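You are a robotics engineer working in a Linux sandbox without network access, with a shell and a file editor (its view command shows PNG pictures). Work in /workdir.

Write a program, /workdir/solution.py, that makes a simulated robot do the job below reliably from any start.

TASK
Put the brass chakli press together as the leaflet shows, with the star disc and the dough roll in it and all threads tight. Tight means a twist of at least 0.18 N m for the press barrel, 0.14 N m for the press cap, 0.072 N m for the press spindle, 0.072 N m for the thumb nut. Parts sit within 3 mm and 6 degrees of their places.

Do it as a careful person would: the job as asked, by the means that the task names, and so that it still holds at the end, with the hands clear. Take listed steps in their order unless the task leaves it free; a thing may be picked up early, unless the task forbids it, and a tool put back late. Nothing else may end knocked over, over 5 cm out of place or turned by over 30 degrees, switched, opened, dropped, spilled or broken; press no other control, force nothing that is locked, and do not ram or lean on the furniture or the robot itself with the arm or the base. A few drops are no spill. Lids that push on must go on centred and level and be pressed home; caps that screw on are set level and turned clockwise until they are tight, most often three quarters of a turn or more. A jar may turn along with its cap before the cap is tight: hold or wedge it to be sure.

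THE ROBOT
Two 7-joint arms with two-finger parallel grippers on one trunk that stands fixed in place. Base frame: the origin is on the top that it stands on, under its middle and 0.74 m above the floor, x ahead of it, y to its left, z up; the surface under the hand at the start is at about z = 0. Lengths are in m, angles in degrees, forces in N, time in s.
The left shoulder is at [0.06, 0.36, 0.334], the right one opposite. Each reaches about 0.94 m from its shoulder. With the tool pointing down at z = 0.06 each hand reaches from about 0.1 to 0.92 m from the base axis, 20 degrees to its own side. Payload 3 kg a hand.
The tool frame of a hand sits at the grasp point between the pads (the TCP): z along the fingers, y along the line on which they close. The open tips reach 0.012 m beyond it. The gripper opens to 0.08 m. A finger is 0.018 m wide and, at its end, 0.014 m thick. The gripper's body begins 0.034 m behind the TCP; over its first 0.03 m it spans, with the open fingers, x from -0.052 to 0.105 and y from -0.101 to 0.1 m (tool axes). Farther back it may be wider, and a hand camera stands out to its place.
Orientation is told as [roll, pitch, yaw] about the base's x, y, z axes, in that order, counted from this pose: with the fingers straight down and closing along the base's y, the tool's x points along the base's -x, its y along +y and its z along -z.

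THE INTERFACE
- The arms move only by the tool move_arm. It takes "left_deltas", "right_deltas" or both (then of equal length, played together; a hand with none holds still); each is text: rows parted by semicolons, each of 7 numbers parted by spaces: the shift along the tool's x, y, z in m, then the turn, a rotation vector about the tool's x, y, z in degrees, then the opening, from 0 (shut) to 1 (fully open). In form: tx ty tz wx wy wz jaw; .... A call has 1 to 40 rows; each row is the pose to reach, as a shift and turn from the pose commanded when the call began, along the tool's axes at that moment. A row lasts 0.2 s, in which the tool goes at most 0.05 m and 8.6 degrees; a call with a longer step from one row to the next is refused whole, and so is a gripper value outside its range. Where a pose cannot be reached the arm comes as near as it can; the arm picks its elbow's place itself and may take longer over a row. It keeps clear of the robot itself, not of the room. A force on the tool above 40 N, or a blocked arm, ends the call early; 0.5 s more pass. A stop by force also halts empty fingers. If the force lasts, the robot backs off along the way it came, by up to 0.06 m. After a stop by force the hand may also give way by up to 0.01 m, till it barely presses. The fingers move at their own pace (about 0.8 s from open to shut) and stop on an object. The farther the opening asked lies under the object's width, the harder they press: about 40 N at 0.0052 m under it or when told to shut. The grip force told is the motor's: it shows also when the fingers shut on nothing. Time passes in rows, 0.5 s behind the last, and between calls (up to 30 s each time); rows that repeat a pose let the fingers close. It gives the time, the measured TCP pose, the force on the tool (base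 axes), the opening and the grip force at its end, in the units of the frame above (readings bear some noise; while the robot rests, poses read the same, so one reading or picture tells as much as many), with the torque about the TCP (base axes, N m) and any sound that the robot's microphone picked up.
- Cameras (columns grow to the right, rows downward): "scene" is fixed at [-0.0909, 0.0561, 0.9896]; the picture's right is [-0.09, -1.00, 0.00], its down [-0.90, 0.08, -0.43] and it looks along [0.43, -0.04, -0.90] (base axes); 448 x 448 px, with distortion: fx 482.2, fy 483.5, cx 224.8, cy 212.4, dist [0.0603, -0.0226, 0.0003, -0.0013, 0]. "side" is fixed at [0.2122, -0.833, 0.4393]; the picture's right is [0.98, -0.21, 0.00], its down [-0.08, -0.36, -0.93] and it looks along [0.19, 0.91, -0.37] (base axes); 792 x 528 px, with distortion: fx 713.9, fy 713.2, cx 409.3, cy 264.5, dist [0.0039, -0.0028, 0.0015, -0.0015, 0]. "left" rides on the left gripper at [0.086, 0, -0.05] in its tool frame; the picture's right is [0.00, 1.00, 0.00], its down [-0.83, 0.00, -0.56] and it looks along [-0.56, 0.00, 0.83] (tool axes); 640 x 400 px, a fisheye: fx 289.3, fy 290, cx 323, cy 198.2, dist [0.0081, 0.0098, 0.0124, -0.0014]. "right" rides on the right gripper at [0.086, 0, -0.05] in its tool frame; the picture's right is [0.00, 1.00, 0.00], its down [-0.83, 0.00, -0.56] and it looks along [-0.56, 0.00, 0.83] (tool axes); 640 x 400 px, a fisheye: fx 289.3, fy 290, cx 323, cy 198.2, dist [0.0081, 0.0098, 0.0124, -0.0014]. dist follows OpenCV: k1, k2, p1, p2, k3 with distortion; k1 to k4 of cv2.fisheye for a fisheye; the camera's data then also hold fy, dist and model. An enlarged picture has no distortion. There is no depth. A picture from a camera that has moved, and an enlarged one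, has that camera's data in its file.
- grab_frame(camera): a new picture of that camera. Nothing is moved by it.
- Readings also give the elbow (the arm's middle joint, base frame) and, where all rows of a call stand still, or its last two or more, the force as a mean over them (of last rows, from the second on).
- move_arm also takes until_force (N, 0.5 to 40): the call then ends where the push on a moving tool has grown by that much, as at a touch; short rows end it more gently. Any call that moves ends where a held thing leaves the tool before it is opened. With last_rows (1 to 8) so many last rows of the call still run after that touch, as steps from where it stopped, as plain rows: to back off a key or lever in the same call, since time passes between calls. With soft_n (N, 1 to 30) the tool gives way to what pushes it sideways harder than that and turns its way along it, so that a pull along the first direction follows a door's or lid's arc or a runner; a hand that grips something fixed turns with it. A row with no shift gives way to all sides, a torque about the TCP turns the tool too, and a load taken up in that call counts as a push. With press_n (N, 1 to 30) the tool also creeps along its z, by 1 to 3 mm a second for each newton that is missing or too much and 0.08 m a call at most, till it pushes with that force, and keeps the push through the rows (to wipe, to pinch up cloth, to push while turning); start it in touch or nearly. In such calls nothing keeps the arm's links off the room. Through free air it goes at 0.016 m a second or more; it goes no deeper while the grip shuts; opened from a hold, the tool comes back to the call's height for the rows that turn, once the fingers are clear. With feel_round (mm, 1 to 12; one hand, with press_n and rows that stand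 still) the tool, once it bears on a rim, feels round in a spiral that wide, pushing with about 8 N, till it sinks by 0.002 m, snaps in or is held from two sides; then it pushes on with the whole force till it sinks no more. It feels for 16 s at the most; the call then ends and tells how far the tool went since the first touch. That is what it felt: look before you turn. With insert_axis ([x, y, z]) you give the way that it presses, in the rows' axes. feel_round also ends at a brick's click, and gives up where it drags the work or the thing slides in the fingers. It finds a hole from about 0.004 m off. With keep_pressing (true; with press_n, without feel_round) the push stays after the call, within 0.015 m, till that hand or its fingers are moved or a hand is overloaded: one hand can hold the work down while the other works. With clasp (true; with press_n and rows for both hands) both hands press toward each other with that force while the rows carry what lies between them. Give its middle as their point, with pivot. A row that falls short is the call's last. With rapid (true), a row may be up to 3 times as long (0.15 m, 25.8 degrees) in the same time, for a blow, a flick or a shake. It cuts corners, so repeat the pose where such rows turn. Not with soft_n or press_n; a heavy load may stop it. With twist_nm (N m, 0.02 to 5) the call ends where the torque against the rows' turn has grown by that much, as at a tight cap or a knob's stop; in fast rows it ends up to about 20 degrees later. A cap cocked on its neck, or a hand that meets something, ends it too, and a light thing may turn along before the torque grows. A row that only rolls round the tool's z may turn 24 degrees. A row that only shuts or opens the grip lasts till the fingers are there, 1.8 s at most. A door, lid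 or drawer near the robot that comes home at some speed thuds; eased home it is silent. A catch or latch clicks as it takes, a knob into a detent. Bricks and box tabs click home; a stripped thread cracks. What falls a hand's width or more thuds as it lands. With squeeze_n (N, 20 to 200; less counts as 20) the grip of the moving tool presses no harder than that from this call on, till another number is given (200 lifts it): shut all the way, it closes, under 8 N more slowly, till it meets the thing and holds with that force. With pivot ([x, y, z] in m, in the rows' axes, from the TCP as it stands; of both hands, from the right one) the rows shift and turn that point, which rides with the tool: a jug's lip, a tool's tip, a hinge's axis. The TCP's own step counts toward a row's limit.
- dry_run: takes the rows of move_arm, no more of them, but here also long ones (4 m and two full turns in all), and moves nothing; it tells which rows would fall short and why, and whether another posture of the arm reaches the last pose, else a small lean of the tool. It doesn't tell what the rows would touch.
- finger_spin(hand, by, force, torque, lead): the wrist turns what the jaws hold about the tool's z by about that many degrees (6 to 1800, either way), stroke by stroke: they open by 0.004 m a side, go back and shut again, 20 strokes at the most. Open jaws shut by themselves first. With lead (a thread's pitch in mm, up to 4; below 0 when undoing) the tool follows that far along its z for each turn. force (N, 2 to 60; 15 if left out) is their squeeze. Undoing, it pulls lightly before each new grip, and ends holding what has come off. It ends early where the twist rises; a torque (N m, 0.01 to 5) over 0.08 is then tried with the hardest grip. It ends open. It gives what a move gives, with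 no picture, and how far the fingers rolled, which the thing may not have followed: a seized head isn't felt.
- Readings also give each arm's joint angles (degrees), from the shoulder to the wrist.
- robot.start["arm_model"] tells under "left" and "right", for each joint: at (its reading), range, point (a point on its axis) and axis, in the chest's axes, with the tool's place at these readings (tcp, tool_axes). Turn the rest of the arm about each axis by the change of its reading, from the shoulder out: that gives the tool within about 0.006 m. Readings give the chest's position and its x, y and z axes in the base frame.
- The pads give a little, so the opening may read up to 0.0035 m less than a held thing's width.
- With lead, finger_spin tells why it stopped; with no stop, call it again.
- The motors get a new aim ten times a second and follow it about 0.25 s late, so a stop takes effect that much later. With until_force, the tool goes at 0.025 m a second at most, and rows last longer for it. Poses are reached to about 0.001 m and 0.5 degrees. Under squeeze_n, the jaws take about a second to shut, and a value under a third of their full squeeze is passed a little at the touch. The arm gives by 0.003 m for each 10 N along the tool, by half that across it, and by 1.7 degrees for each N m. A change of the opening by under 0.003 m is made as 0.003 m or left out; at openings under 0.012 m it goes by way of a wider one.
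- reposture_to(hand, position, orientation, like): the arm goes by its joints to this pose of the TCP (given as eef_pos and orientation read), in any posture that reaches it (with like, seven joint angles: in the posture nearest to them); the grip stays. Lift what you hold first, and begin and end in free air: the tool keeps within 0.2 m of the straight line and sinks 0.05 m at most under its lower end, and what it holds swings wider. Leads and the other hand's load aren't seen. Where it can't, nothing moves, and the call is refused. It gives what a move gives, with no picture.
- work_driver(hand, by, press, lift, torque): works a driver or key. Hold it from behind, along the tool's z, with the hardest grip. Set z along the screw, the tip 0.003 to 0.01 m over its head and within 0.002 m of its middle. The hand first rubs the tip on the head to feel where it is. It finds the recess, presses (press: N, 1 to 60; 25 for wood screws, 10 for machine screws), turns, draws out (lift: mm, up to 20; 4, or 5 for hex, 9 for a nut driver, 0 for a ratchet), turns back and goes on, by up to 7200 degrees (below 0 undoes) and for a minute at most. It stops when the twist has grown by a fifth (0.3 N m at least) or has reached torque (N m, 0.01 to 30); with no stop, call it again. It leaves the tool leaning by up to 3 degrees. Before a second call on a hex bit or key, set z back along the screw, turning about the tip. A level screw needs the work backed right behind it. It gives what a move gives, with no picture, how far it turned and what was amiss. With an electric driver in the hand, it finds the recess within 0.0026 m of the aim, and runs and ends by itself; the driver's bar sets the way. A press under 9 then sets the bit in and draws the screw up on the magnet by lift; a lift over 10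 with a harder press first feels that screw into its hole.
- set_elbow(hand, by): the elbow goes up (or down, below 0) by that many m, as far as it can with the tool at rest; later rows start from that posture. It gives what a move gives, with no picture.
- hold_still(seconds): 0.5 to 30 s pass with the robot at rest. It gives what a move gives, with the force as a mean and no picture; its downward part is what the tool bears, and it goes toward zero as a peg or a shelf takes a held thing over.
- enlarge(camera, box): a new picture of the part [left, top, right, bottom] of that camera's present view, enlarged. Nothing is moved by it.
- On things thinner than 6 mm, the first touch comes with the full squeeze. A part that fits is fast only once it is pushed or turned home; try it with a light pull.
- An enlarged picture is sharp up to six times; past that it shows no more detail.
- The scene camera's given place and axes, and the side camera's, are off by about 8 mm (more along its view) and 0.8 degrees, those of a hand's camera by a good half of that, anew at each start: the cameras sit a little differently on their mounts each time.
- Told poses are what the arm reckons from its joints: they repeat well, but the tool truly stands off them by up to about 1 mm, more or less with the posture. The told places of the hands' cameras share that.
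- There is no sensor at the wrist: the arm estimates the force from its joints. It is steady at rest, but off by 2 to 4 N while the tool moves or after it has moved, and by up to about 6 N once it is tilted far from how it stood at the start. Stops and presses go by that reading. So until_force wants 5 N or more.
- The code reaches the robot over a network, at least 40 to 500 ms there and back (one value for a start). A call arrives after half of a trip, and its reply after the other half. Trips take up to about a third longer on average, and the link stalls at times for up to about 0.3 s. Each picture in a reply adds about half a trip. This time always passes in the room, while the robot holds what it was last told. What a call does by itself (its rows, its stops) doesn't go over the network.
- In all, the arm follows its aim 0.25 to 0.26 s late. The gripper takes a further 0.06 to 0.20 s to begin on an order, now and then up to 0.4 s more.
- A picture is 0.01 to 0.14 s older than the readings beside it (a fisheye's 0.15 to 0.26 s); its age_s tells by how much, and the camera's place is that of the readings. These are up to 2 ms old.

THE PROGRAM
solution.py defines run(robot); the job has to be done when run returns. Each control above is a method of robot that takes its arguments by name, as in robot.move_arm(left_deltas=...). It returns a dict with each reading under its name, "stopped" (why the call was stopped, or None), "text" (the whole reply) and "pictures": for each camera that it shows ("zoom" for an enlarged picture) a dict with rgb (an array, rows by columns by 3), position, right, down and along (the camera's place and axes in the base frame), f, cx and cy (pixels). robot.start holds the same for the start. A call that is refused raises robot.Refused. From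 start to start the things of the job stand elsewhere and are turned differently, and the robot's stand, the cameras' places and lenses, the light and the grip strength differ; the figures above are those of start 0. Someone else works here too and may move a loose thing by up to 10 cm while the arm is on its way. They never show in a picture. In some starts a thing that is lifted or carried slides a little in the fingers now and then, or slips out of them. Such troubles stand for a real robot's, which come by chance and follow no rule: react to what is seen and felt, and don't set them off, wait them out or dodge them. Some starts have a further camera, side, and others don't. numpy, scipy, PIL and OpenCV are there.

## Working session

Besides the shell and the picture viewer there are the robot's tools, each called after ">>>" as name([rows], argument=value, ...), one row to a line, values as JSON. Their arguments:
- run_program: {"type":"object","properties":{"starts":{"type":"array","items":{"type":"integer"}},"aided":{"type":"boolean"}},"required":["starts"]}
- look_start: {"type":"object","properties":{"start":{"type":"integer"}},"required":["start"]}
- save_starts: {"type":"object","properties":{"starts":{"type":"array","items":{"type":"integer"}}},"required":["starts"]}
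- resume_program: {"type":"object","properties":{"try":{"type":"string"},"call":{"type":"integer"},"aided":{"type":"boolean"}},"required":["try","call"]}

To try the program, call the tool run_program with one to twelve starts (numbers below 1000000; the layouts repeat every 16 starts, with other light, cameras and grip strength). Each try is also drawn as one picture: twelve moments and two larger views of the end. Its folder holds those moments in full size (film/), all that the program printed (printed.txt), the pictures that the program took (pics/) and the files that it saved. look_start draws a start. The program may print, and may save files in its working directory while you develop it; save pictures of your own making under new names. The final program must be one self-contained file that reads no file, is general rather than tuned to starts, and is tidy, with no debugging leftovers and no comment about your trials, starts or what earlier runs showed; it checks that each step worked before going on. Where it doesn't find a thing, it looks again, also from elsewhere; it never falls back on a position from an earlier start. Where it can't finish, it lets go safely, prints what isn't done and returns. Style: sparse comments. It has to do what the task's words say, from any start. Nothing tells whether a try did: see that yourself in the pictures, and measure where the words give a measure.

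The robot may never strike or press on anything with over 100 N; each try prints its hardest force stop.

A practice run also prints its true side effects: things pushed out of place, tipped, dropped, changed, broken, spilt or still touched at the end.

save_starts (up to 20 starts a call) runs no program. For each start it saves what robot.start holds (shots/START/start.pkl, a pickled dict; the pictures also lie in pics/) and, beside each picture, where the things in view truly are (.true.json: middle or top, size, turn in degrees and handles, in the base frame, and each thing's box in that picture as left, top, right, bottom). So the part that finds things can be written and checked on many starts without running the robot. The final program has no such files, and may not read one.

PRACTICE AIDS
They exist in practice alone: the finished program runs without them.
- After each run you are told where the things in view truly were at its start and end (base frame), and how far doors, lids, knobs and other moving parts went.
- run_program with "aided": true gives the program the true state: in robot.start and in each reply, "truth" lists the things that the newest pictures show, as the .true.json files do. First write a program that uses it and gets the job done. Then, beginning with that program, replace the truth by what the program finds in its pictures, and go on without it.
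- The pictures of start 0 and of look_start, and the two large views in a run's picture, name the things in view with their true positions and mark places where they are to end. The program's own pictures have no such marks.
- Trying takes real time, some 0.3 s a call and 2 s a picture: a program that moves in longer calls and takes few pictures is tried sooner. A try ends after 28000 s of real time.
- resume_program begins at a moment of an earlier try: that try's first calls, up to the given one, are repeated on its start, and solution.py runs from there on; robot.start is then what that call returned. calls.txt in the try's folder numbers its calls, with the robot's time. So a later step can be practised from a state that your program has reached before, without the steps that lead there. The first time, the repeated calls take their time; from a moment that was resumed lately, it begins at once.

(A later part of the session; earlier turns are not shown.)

>>> run_program(starts=[2,11,9,1], aided=true)

```text
start 2: the program ran to its end; ended at 913 s after 526 calls; force stops 4, the hardest at 49 N; side effects: press cap is still touched; picture: runs/032_start2/film.png
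truly, at the start (base frame, m): press ring middle [0.285, 0.03, 0.007], turned -90.0 degrees; star disc middle [0.366, 0.252, 0.023], turned -90.0 degrees; dough roll middle [0.301, 0.283, 0.033], turned -23.0 degrees; press piston middle [0.305, 0.367, 0.025], turned -179.0 degrees; press crank middle [0.176, -0.249, 0.026], turned -56.0 degrees; press barrel middle [0.45, -0.104, 0.025], turned 1.0 degrees; press cap middle [0.276, -0.076, 0.022], turned 167.0 degrees; press spindle middle [0.36, -0.25, 0.059], turned 90.0 degrees; thumb nut middle [0.403, -0.23, 0.017], turned 77.0 degrees; chakli press leaflet middle [0.574, -0.004, 0.133], turned -90.0 degrees; white crank board middle [0.305, -0.185, 0.022], turned -90.0 degrees; sieve disc middle [0.365, 0.182, 0.023], turned -90.0 degrees; ribbon disc middle [0.366, 0.322, 0.023], turned -90.0 degrees; white disc board middle [0.306, 0.253, 0.011], turned -90.0 degrees
truly, at the end (base frame, m): press ring middle [0.262, -0.285, 0.565], turned -27.0 degrees; star disc middle [0.263, -0.285, 0.562], turned -153.0 degrees; dough roll middle [0.26, -0.285, 0.588], turned -17.0 degrees; press piston middle [0.262, -0.285, 0.629], turned -107.0 degrees; press crank middle [0.176, -0.249, 0.026], turned -57.0 degrees; press barrel middle [0.263, -0.285, 0.608], turned -39.0 degrees; press cap middle [0.263, -0.284, 0.66], turned 137.0 degrees; press spindle middle [0.36, -0.25, 0.059], turned 90.0 degrees; thumb nut middle [0.403, -0.23, 0.017], turned 77.0 degrees
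Setback: the dough roll slipped out of the hand.
Setback: the dough roll slipped out of the hand.
Setback: the cap does not find its thread.
Setback: the press is not where it was.
Setback: the right arm was stopped: stopped (right hand): the force on the tool passed its limit at 49 N (the readings are from after the stop); the commanded pose is now the measured one.
Setback: the press is not where it was.
Setback: the right arm was stopped: stopped (right hand): the force on the tool passed its limit at 40 N (the readings are from after the stop); the commanded pose is now the measured one.
Setback: the press is not where it was.
Setback: the right arm was stopped: stopped (right hand): the force on the tool passed its limit at 40 N (the readings are from after the stop); the commanded pose is now the measured one.
Setback: the press is not where it was.
Stopped, as the cap could not be fitted. Not done: cap, spindle, crank, thumb nut.

start 11: the program ran to its end; ended at 1525 s after 797 calls; force stops 0; side effects: press nut is still touched; picture: runs/032_start11/film.png
truly, at the start (base frame, m): press ring middle [0.235, -0.02, 0.007], turned -90.0 degrees; star disc middle [0.315, 0.195, 0.023], turned -90.0 degrees; dough roll middle [0.237, 0.372, 0.02], turned 12.0 degrees; press piston middle [0.139, 0.222, 0.023], turned -35.0 degrees; press crank middle [0.251, -0.318, 0.03], turned -50.0 degrees; press barrel middle [0.404, -0.268, 0.025], turned -1.0 degrees; press cap middle [0.154, -0.234, 0.022], turned 151.0 degrees; press spindle middle [0.31, -0.3, 0.059], turned 90.0 degrees; thumb nut middle [0.158, -0.167, 0.017], turned 31.0 degrees; chakli press leaflet middle [0.525, -0.074, 0.133], turned -92.0 degrees; sieve disc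 middle [0.315, 0.125, 0.023], turned -90.0 degrees; white crank board middle [0.255, -0.235, 0.022], turned -90.0 degrees; ribbon disc middle [0.315, 0.265, 0.023], turned -90.0 degrees; white disc board middle [0.255, 0.195, 0.011], turned -90.0 degrees
truly, at the end (base frame, m): press ring middle [0.233, -0.022, 0.007], turned 126.0 degrees; star disc middle [0.234, -0.023, 0.004], turned 10.0 degrees; dough roll middle [0.235, -0.022, 0.03], turned -55.0 degrees; press piston middle [0.234, -0.023, 0.071], turned -133.0 degrees; press crank middle [0.242, -0.051, 0.19], turned -73.0 degrees; press barrel middle [0.233, -0.022, 0.05], turned 102.0 degrees; press cap middle [0.233, -0.022, 0.099], turned -43.0 degrees; press spindle middle [0.233, -0.022, 0.139], turned 17.0 degrees; thumb nut middle [0.261, 0.287, 0.664], turned 179.0 degrees
Setback: no clear way for the left arm.
Setback: no clear way for the left arm.
Setback: no clear way for the left arm.
Setback: no clear way for the left arm.
Setback: no clear way for the left arm.
Setback: the left hand cannot get over the press.
Setback: there is no room to put the thumb nut down.
Setback: the left hand cannot get over the press.
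Stopped, as the thumb nut could not be fitted. Not done: thumb nut.

start 9: the program ran to its end; ended at 424 s after 280 calls; force stops 0; side effects: none; picture: runs/032_start9/film.png
truly, at the start (base frame, m): press ring middle [0.285, 0.03, 0.007], turned -90.0 degrees; star disc middle [0.365, 0.245, 0.023], turned -90.0 degrees; dough roll middle [0.212, 0.251, 0.033], turned 168.0 degrees; press piston middle [0.284, 0.273, 0.025], turned -36.0 degrees; press crank middle [0.306, -0.337, 0.01], turned -173.0 degrees; press barrel middle [0.4, -0.101, 0.033], turned -60.0 degrees; press cap middle [0.232, -0.165, 0.022], turned -161.0 degrees; press spindle middle [0.36, -0.25, 0.059], turned 90.0 degrees; thumb nut middle [0.436, -0.169, 0.011], turned 97.0 degrees; chakli press leaflet middle [0.569, 0.067, 0.133], turned -91.0 degrees; sieve disc middle [0.365, 0.175, 0.023], turned -90.0 degrees; white crank board middle [0.305, -0.185, 0.022], turned -90.0 degrees; ribbon disc middle [0.365, 0.315, 0.023], turned -90.0 degrees; white disc board middle [0.305, 0.245, 0.011], turned -90.0 degrees; checked cloth middle [0.521, 0.495, 0.018], its own corners [[0.556, 0.396, 0.001], [0.459, 0.438, 0.001], [0.415, 0.445, 0.002], [0.58, 0.636, 0.004]], 29% lying open
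truly, at the end (base frame, m): press ring middle [0.263, 0.195, 0.037], turned 59.0 degrees; star disc middle [0.264, 0.194, 0.035], turned -124.0 degrees; dough roll middle [0.212, 0.251, 0.033], turned 168.0 degrees; press piston middle [0.284, 0.273, 0.025], turned -36.0 degrees; press crank middle [0.306, -0.337, 0.01], turned -173.0 degrees; press barrel middle [0.303, 0.17, 0.035], turned 54.0 degrees; press cap middle [0.232, -0.165, 0.022], turned -161.0 degrees; press spindle middle [0.36, -0.25, 0.059], turned 90.0 degrees; thumb nut middle [0.436, -0.169, 0.011], turned 97.0 degrees
Setback: reposture_to was refused: it found no way there; nothing moved.
Setback: the right hand was stopped: stopped in row 5 (right hand): the held thing left the tool; the commanded pose is now the measured one.
Setback: no clear way for the right arm.
Setback: the press is not where it was.
Setback: the press is not where it was.
Setback: the press is not where it was.
Setback: the press is not where it was.
Setback: the press is not where it was.
Stopped, as the barrel could not be fitted. Not done: barrel, dough roll, piston, cap, spindle, crank, thumb nut.

start 1: the program ran to its end; ended at 1238 s after 784 calls; force stops 8, the hardest at 40 N; side effects: none; picture: runs/032_start1/film.png
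truly, at the start (base frame, m): press ring middle [0.285, 0.13, 0.007], turned -90.0 degrees; star disc middle [0.365, 0.345, 0.023], turned -90.0 degrees; dough roll middle [0.249, 0.357, 0.033], turned -167.0 degrees; press piston middle [0.29, 0.432, 0.025], turned 76.0 degrees; press crank middle [0.227, -0.101, 0.03], turned 18.0 degrees; press barrel middle [0.338, -0.219, 0.03], turned -123.0 degrees; press cap middle [0.238, 0.006, 0.022], turned -133.0 degrees; press spindle middle [0.36, -0.15, 0.059], turned 90.0 degrees; thumb nut middle [0.282, -0.212, 0.009], turned 71.0 degrees; chakli press leaflet middle [0.552, 0.065, 0.133], turned -88.0 degrees; sieve disc middle [0.365, 0.275, 0.023], turned -90.0 degrees; ribbon disc middle [0.365, 0.415, 0.023], turned -90.0 degrees; white crank board middle [0.305, -0.085, 0.022], turned -90.0 degrees; white disc board middle [0.305, 0.345, 0.011], turned -90.0 degrees; checked cloth middle [0.521, 0.595, 0.018], its own corners [[0.556, 0.496, 0.001], [0.459, 0.538, 0.001], [0.415, 0.545, 0.002], [0.58, 0.735, 0.004]], 29% lying open
truly, at the end (base frame, m): press ring middle [0.287, 0.133, 0.007], turned -34.0 degrees; star disc middle [0.288, 0.133, 0.004], turned -154.0 degrees; dough roll middle [0.285, 0.134, 0.03], turned 27.0 degrees; press piston middle [0.288, 0.133, 0.071], turned -29.0 degrees; press crank middle [0.227, -0.101, 0.03], turned 18.0 degrees; press barrel middle [0.287, 0.133, 0.051], turned 123.0 degrees; press cap middle [0.287, 0.133, 0.101], turned -57.0 degrees; press spindle middle [0.287, 0.133, 0.139], turned -95.0 degrees; thumb nut middle [0.282, -0.212, 0.009], turned 71.0 degrees
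Setback: no clear way for the left arm.
Setback: no clear way for the left arm.
Setback: no clear way for the left arm.
Setback: the piston is not where it was.
Setback: the spindle slipped out of the hand.
Setback: the right hand was stopped: stopped in row 3 (right hand): the force on the tool passed its limit at 40 N (the readings are from after the stop); the commanded pose is now the measured one.
Setback: the right hand was stopped: stopped in row 3 (right hand): the force on the tool passed its limit at 40 N (the readings are from after the stop); the commanded pose is now the measured one.
Setback: the right hand was stopped: stopped in row 3 (right hand): the force on the tool passed its limit at 40 N (the readings are from after the stop); the commanded pose is now the measured one.
Setback: the right hand was stopped: stopped in row 1 (right hand): the force on the tool passed its limit at 40 N (the readings are from after the stop); the commanded pose is now the measured one.
Setback: the right hand was stopped: stopped in row 4 (right hand): the force on the tool passed its limit at 40 N (the readings are from after the stop); the commanded pose is now the measured one.
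Setback: the right hand was stopped: stopped in row 3 (right hand): the force on the tool passed its limit at 40 N (the readings are from after the stop); the commanded pose is now the measured one.
Setback: the right hand was stopped: stopped in row 4 (right hand): the force on the tool passed its limit at 40 N (the readings are from after the stop); the commanded pose is now the measured one.
Stopped, as the spindle could not be fitted. Not done: spindle, crank, thumb nut.
```

```bash
cd /workdir; ls; wc -l src/*.py; ls runs | tail -20
```

```text
__pycache__
dev
pics
runs
shots
solution.py
src
start0
   94 src/a_geom.py
  107 src/b_arm.py
  193 src/c_hand.py
  136 src/d_shapes.py
  275 src/e_vision.py
  186 src/f_find.py
  196 src/g_motion.py
  250 src/h_grips.py
  297 src/i_job.py
  315 src/j_build.py
 2049 total
028_start3
029_start0
029_start1
030_start0
031_start10
031_start11
031_start12
031_start13
031_start14
031_start15
031_start4
031_start5
031_start6
031_start7
031_start8
031_start9
032_start1
032_start11
032_start2
032_start9
```

```bash
cd /workdir; cat src/a_geom.py src/b_arm.py src/c_hand.py
```

```text
"""Puts the brass chakli press together with two arms and their wrist cameras."""
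import contextlib
from dataclasses import dataclass, field, replace

import cv2
import numpy as np
from scipy.spatial.transform import Rotation

MM = 0.001
EX, EY, EZ = np.eye(3)
HANDS = ("left", "right")
TOOL_DOWN = np.diag([-1.0, 1.0, -1.0])


class Trouble(Exception):
    """A step went wrong in a way that a new look and a new attempt may mend."""


# ---------------------------------------------------------------- geometry

def unit(v):
    v = np.asarray(v, float)
    return v / np.maximum(np.linalg.norm(v, axis=-1, keepdims=True), 1e-12)


def norm(v):
    return np.linalg.norm(v, axis=-1)


def pose(position=(0, 0, 0), axes=np.eye(3)):
    t = np.eye(4)
    t[:3, :3], t[:3, 3] = axes, position
    return t


def turn(axis, degrees):
    return pose(axes=Rotation.from_rotvec(unit(axis) * np.radians(degrees)).as_matrix())


def shift(x=0.0, y=0.0, z=0.0):
    return pose((x, y, z))


def twist(six):
    return pose(six[:3], Rotation.from_rotvec(six[3:]).as_matrix())


def inverse(t):
    return pose(-t[:3, :3].T @ t[:3, 3], t[:3, :3].T)


def apply(t, points):
    return np.asarray(points) @ t[:3, :3].T + t[:3, 3]


def angle(a, b):
    return np.degrees(np.arccos(np.clip(np.sum(unit(a) * unit(b), axis=-1), -1, 1)))


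def rotvec(axes):
    return Rotation.from_matrix(axes).as_rotvec()


def frame(position, z, x_hint=EX):
    z = unit(z)
    y = np.cross(z, x_hint)
    y = unit(y if norm(y) > 1e-3 else np.cross(z, EY + 0.3 * EZ))
    return pose(position, np.column_stack([np.cross(y, z), y, z]))


def blend(a, b, share):
    axes = a[:3, :3] @ Rotation.from_rotvec(share * rotvec(a[:3, :3].T @ b[:3, :3])).as_matrix()
    return pose(a[:3, 3] + share * (b[:3, 3] - a[:3, 3]), axes)


def pointing_down(position, yaw):
    return pose(position) @ turn(EZ, yaw) @ pose(axes=TOOL_DOWN)


def heading(t):
    return np.degrees(np.arctan2(t[1, 0], t[0, 0]))


def lean(t):
    return angle(t[:3, 2], EZ)


def ring_of(count, radius, z=0.0):
    a = np.linspace(0, 2 * np.pi, count, endpoint=False)
    return np.column_stack([radius * np.cos(a), radius * np.sin(a), np.full(count, z)])


def wrap(degrees, period=360.0):
    return (degrees + period / 2) % period - period / 2


# ---------------------------------------------------------------- the arm

class Kinematics:
    """One arm, from the model that the robot tells. Works on stacks of postures (degrees)."""

    def __init__(self, model, chest):
        self.zero = np.array(model["at"])
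        self.low, self.high = np.array(model["range"]).T
        self.axes = unit(np.array(model["axis"]) @ chest[:3, :3].T)
        self.points = apply(chest, model["point"])
        tool_axes = Rotation.from_matrix(np.array(model["tool_axes"]).T).as_matrix()
        self.tool = chest @ pose(model["tcp"], tool_axes)
        self.cross = np.array([np.cross(np.eye(3), a) for a in self.axes])
        self.shoulder = self.points[1]
        self.column = np.array([(*self.shoulder[:2], z, 0.078) for z in np.arange(0.0, 0.36, 0.04)])
        self.easy = np.array([0.0, 0.0, 0.0, 125.0, 0.0, 55.0, -45.0])
        self.weights = np.array([0.5, 0.6, 1.0, 0.3, 1.0, 0.6, 0.15])
        self.link_of, self.centres, self.radii = self._link_balls()

    def _link_balls(self):
        shoulder, upper, elbow, wrist = self.points[1:5]
        forearm = self.axes[4] * np.sign(self.axes[4] @ (wrist - elbow))
        balls = [(0, shoulder + s * self.axes[1], 0.055) for s in (-0.075, 0.075)]
        balls += [(2, shoulder + s * (upper - shoulder), 0.065) for s in (0.4, 0.7, 1.0)]
        balls += [(3, elbow + s * self.axes[3], 0.06) for s in (-0.05, 0.05)]
        balls += [(4, wrist - s * forearm, 0.06) for s in (0.38, 0.3, 0.22)]
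        balls += [(4, wrist - s * forearm - d * np.sign(shoulder[1]) * self.axes[5], 0.05)
                  for s in (0.14, 0.07, 0.0) for d in (0.0, 0.07)]
        balls += [(5, apply(self.tool, (0, 0, -z)), 0.05) for z in (0.145, 0.19, 0.24)]
        balls += [(5, (wrist + apply(self.tool, (0, 0, -0.207))) / 2, 0.055)]
        return tuple(np.array(column) for column in zip(*balls))

    def links(self, q):
        moved, out = np.tile(np.eye(4), (len(q), 1, 1)), []
        for k, a in enumerate(np.radians(q - self.zero).T):
            r = (np.eye(3) + np.sin(a)[:, None, None] * self.cross[k]
                 + (1 - np.cos(a))[:, None, None] * (self.cross[k] @ self.cross[k]))
            step = np.zeros_like(moved)
            step[:, :3, :3], step[:, :3, 3], step[:, 3, 3] = r, self.points[k] - r @ self.points[k], 1
            moved = moved @ step
            out.append(moved)
        return np.stack(out, axis=1)

    def forward(self, q):
        return self.links(np.atleast_2d(q))[:, 6] @ self.tool

    def balls(self, q):
        links = self.links(np.atleast_2d(q))[:, self.link_of]
        return np.einsum("nkij,kj->nki", links[..., :3, :3], self.centres) + links[..., :3, 3]

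    def margin(self, q):
        return np.minimum(q - self.low, self.high - q)

    def strain(self, q):
        near_limit = np.maximum(0, 1 - self.margin(q) / 25)
        return np.sum(self.weights * ((q - self.easy) / 90) ** 2 + 4 * near_limit ** 2, axis=-1)

    def solve(self, goals, q, relax=0.0, rounds=12):
        """Damped least squares; with relax the spare freedom is used to ease the posture."""
        q = np.array(q, float)
        for k in range(rounds + 1):
            links = self.links(q)
            tool = links[:, 6] @ self.tool
            miss = np.hstack([goals[:, :3, 3] - tool[:, :3, 3],
                              0.3 * rotvec(goals[:, :3, :3] @ tool[:, :3, :3].transpose(0, 2, 1))])
            if k == rounds:
                return q, norm(miss) < 0.5 * MM
            axes = np.einsum("nkij,kj->nki", links[..., :3, :3], self.axes)
            points = np.einsum("nkij,kj->nki", links[..., :3, :3], self.points) + links[..., :3, 3]
            jac = np.concatenate([np.cross(axes, tool[:, None, :3, 3] - points), 0.3 * axes], axis=2)
            pull = np.zeros_like(q)
            if np.any(relax) and k < rounds - 5:
                slope = (2 * self.weights * (q - self.easy) / 90 ** 2
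                         + 8 / 25 * np.maximum(0, 1 - (self.high - q) / 25)
                         - 8 / 25 * np.maximum(0, 1 - (q - self.low) / 25))
                pull = -np.reshape(relax, (-1, 1)) * np.clip(8 * slope, -0.12, 0.12)
            miss = miss - np.einsum("nki,nk->ni", jac, pull)
            gram = jac.transpose(0, 2, 1) @ jac + 2e-4 * np.eye(6)
            step = pull + (jac @ np.linalg.solve(gram, miss[..., None]))[..., 0]
            step /= np.maximum(1, np.abs(step).max(axis=1, keepdims=True) / 0.45)
            q = np.clip(q + np.degrees(step), self.low + 1, self.high - 1)

    def postures(self, goals):
        """For each goal several postures (goal, choice, joint) and their strain, inf where it fails."""
        goals = np.asarray(goals)
        toward = goals[:, :3, 3] - 0.15 * goals[:, :3, 2] - self.shoulder
        bearing = np.degrees(np.arctan2(toward[:, 1], toward[:, 0])) * np.sign(self.axes[0, 2])
        kinds = [(0, 0, 0, 0), (-50, -30, 60, 50), (50, -30, -60, -50), (20, 20, -20, 90), (-20, 20, 20, -90),
                 (-25, 45, 45, -45), (25, 45, -45, 45)]
        relax = np.tile([1, 1, 1, 1, 1, 0, 0], len(goals))
        seeds = np.tile(self.easy, (len(goals), len(kinds), 1))
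        seeds[:, :, [0, 1, 2, 4]] = kinds
        seeds[:, :, 0] += bearing[:, None]
        seeds, goals = seeds.reshape(-1, 7), np.repeat(goals, len(kinds), axis=0)
        for rounds in (6, 34):
            local = self.forward(seeds)[:, :3, :3].transpose(0, 2, 1) @ goals[:, :3, :3]
            roll = np.degrees(np.arctan2(local[:, 1, 0] - local[:, 0, 1], local[:, 0, 0] + local[:, 1, 1]))
            seeds[:, 6] = self.easy[6] + wrap(seeds[:, 6] + roll * self.roll_sign - self.easy[6])
            seeds, reached = self.solve(goals, seeds, relax, rounds)
        strain = np.where(reached & (self.margin(seeds).min(axis=1) > 3), self.strain(seeds), np.inf)
        return seeds.reshape(-1, len(kinds), 7), strain.reshape(-1, len(kinds))

    @property
    def roll_sign(self):
        return np.sign(self.axes[6] @ self.tool[:3, 2])


LENS = pose((0.086, 0, -0.05), np.column_stack([EY, unit((-0.8275, 0, -0.5615)), unit((-0.5615, 0, 0.8275))]))
FULL_GAP = 0.08
PARKED = np.array([20.0, -45.0, 0.0, 105.0, 0.0, 120.0, -45.0])


@dataclass
class View:
    """An undistorted picture with the tool's pose; the hand knows how its camera sits."""
    rgb: np.ndarray
    f: float
    centre: np.ndarray
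    hand: "Hand"
    tool: np.ndarray
    gap: float
    shades: np.ndarray
    others: list = field(default_factory=list)
    maps: dict = field(default_factory=dict)

    @property
    def camera(self):
        return self.tool @ LENS @ self.hand.mount

    def project(self, points, camera=None):
        local = apply(inverse(self.camera if camera is None else camera), points)
        return self.centre + self.f * local[..., :2] / np.maximum(local[..., 2:], 1e-4)

    def inside(self, pixels, border=0):
        size = np.array(self.rgb.shape[1::-1])
        return np.all((pixels >= border) & (pixels <= size - 1 - border), axis=-1)

    def from_tool(self):
        back = inverse(self.tool)
        return replace(self, tool=np.eye(4), shades=self.shades[:0], others=[t.moved(back) for t in self.others])


class Hand:
    """One arm with its gripper and camera. All hands share the newest readings."""

    def __init__(self, robot, name, readings):
        self.robot, self.name, self.readings = robot, name, readings
        start = robot.start
        chest = pose(start["chest position"], np.array(start["chest axes"]).T)
        self.arm = Kinematics(start["arm_model"][name], chest)
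        self.lens = {key: start["pictures"][name][key] for key in ("f", "cx", "cy")}
        self.picture_size = np.array(start["pictures"][name]["rgb"].shape[1::-1])
        self.side = np.sign(self.arm.shoulder[1])
        self.mount = np.eye(4)
        self.colours = None
        self.opening = min(FULL_GAP, self.gap)
        self.load = None
        self.sunk = 0.0
        self.other = None

    def read(self, key):
        return np.array(self.readings[f"{self.name}_{key}"], float)

    @property
    def tool(self):
        axes = Rotation.from_euler("xyz", self.read("orientation"), degrees=True).as_matrix()
        return pose(self.read("eef_pos"), axes @ TOOL_DOWN)

    @property
    def joints(self):
        return self.read("joint angles")

    @property
    def winding(self):
        """How far the wrist is rolled clockwise from the middle of its range."""
        return (self.joints[6] - self.arm.easy[6]) * self.arm.roll_sign

    def wound(self, winding):
        return np.append(self.joints[:6], self.arm.easy[6] + winding * self.arm.roll_sign)

    @property
    def yaw(self):
        return heading(self.tool @ pose(axes=TOOL_DOWN))

    @property
    def held(self):
        return self.load.moved(self.tool)

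    @property
    def gap(self):
        return float(self.read("finger_gap"))

    @property
    def roll_torque(self):
        return float(self.read("wrist_torque") @ self.tool[:3, 2])

    def call(self, control, **arguments):
        try:
            reply = getattr(self.robot, control)(**arguments)
        except self.robot.Refused as refusal:
            raise Trouble(f"{control} was refused: {refusal}") from refusal
        gap = self.gap
        if "time" in reply:
            self.readings.update(reply)
        if self.load and (self.gap < gap - 0.004 or "left the tool" in (reply.get("stopped") or "")):
            name, self.load = self.load.shape.name, None
            raise Trouble(f"the {name} slipped out of the hand")
        return reply

    def text(self, steps):
        rows = [(*t[:3, 3], *np.degrees(rotvec(t[:3, :3])), self.opening / FULL_GAP) for t in steps]
        return {f"{self.name}_deltas": "; ".join(" ".join(f"{v:.5f}" for v in row) for row in rows)}

    def rows(self, steps, **options):
        """Runs steps given in the tool's own frame; tells why they were stopped, if they were."""
        return self.call("move_arm", **self.text(steps), **options)["stopped"]

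    def step(self, change, pace=0.025, spin=7.0, **options):
        degrees = np.degrees(norm(rotvec(change[:3, :3])))
        count = int(np.clip(np.ceil(max(norm(change[:3, 3]) / pace, degrees / spin)), 1, 40))
        return self.rows([blend(np.eye(4), change, k / count) for k in range(1, count + 1)], **options)

    def move(self, goal, **options):
        return self.step(inverse(self.tool) @ goal, **options)

    def creep(self, goal, force=8.0):
        """Goes straight to the goal, mending its course on the way; tells whether a touch stopped it."""
        for short, pace in ((9 * MM, 5 * MM), (3 * MM, 2 * MM), (0.0, 1.5 * MM)):
            way = goal[:3, 3] - self.tool[:3, 3]
            if short == 0 or norm(way) > short + 2 * MM:
                if self.move(pose(-short * unit(way)) @ goal, pace=pace, spin=2.0, until_force=force):
                    return True
        return False

    def roll(self, degrees, spin=20.0):
        count = int(np.clip(np.ceil(abs(degrees) / spin), 1, 40))
        return self.rows([turn(EZ, degrees * k / count) for k in range(1, count + 1)])

    def strain(self, steps, push):
        """Runs steps under a push along the tool, giving way sideways so that nothing is tipped."""
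        self.sunk = push * 0.4 * MM
        stopped = self.rows(steps, press_n=push, soft_n=2)
        if stopped:
            raise Trouble(f"the {self.name} hand was stopped: {stopped}")

    def rest(self, seconds=0.5):
        self.call("hold_still", seconds=seconds)

    def jaws(self, opening):
        self.opening = float(np.clip(opening, 0, FULL_GAP))
        self.rows([np.eye(4)])

    def grasp(self, width, opening=0.0):
        self.jaws(opening)
        if self.gap > width:
            self.rest()
        if abs(self.gap - width + 0.001) > 0.004:
            raise Trouble(f"the {self.name} hand missed its grip")

    def release(self, spare):
        """Opens the jaws; after a push the arm's aim lies too deep, so it is drawn back as well."""
        self.load = None
        self.jaws(self.gap + spare)
        if self.sunk:
            self.rows([shift(z=-self.sunk - 1 * MM)])
            self.sunk = 0.0

    def repose(self, joints):
        """Goes straight by the joints, in parts where the tool would swing wide."""
        tools = self.arm.forward(np.linspace(self.joints, joints, 21))
        places, goal = tools[:, :3, 3], tools[-1]
        astray = norm(places - np.linspace(places[0], places[-1], 21)).max()
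        if astray > 0.16 or places[:, 2].min() < places[[0, -1], 2].min() - 0.035:
            self.repose((self.joints + joints) / 2)
            return self.repose(joints)
        angles = Rotation.from_matrix(goal[:3, :3] @ TOOL_DOWN).as_euler("xyz", degrees=True)
        reply = self.call("reposture_to", hand=self.name, position=goal[:3, 3].tolist(),
                          orientation=angles.tolist(), like=np.asarray(joints).tolist())
        if reply["stopped"]:
            raise Trouble(f"the {self.name} arm was stopped: {reply['stopped']}")

    def look(self, points, margin, others=()):
        """Takes an enlarged picture of some points and a margin round them."""
        local = apply(inverse(self.tool @ LENS @ self.mount), np.atleast_2d(points))
        pixels = self.lens["f"] * np.arctan2(norm(local[:, :2]), local[:, 2])[:, None] * unit(local[:, :2])
        extra = self.lens["f"] * np.arctan2(margin, norm(local))[:, None]
        low, high = (pixels - extra).min(axis=0), (pixels + extra).max(axis=0)
        middle = (low + high) / 2 + (self.lens["cx"], self.lens["cy"])
        half = np.clip((high - low).max() / 2, 45, self.picture_size[1] / 2)
        middle = np.clip(middle, half, self.picture_size - half)
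        box = [int(v) for v in (*(middle - half), *(middle + half))]
        shot = self.call("enlarge", camera=self.name, box=box)["pictures"]["zoom"]
        shades = np.vstack([hand.bulk(hand.joints) for hand in (self, self.other)])
        others = [*others, self.held] if self.load else list(others)
        return View(shot["rgb"], shot["f"], np.array([shot["cx"], shot["cy"]]), self, self.tool, self.gap, shades, others)

    def bulk(self, joints):
        return np.vstack([np.column_stack([self.arm.balls(joints)[0], self.arm.radii]), self.arm.column])
```

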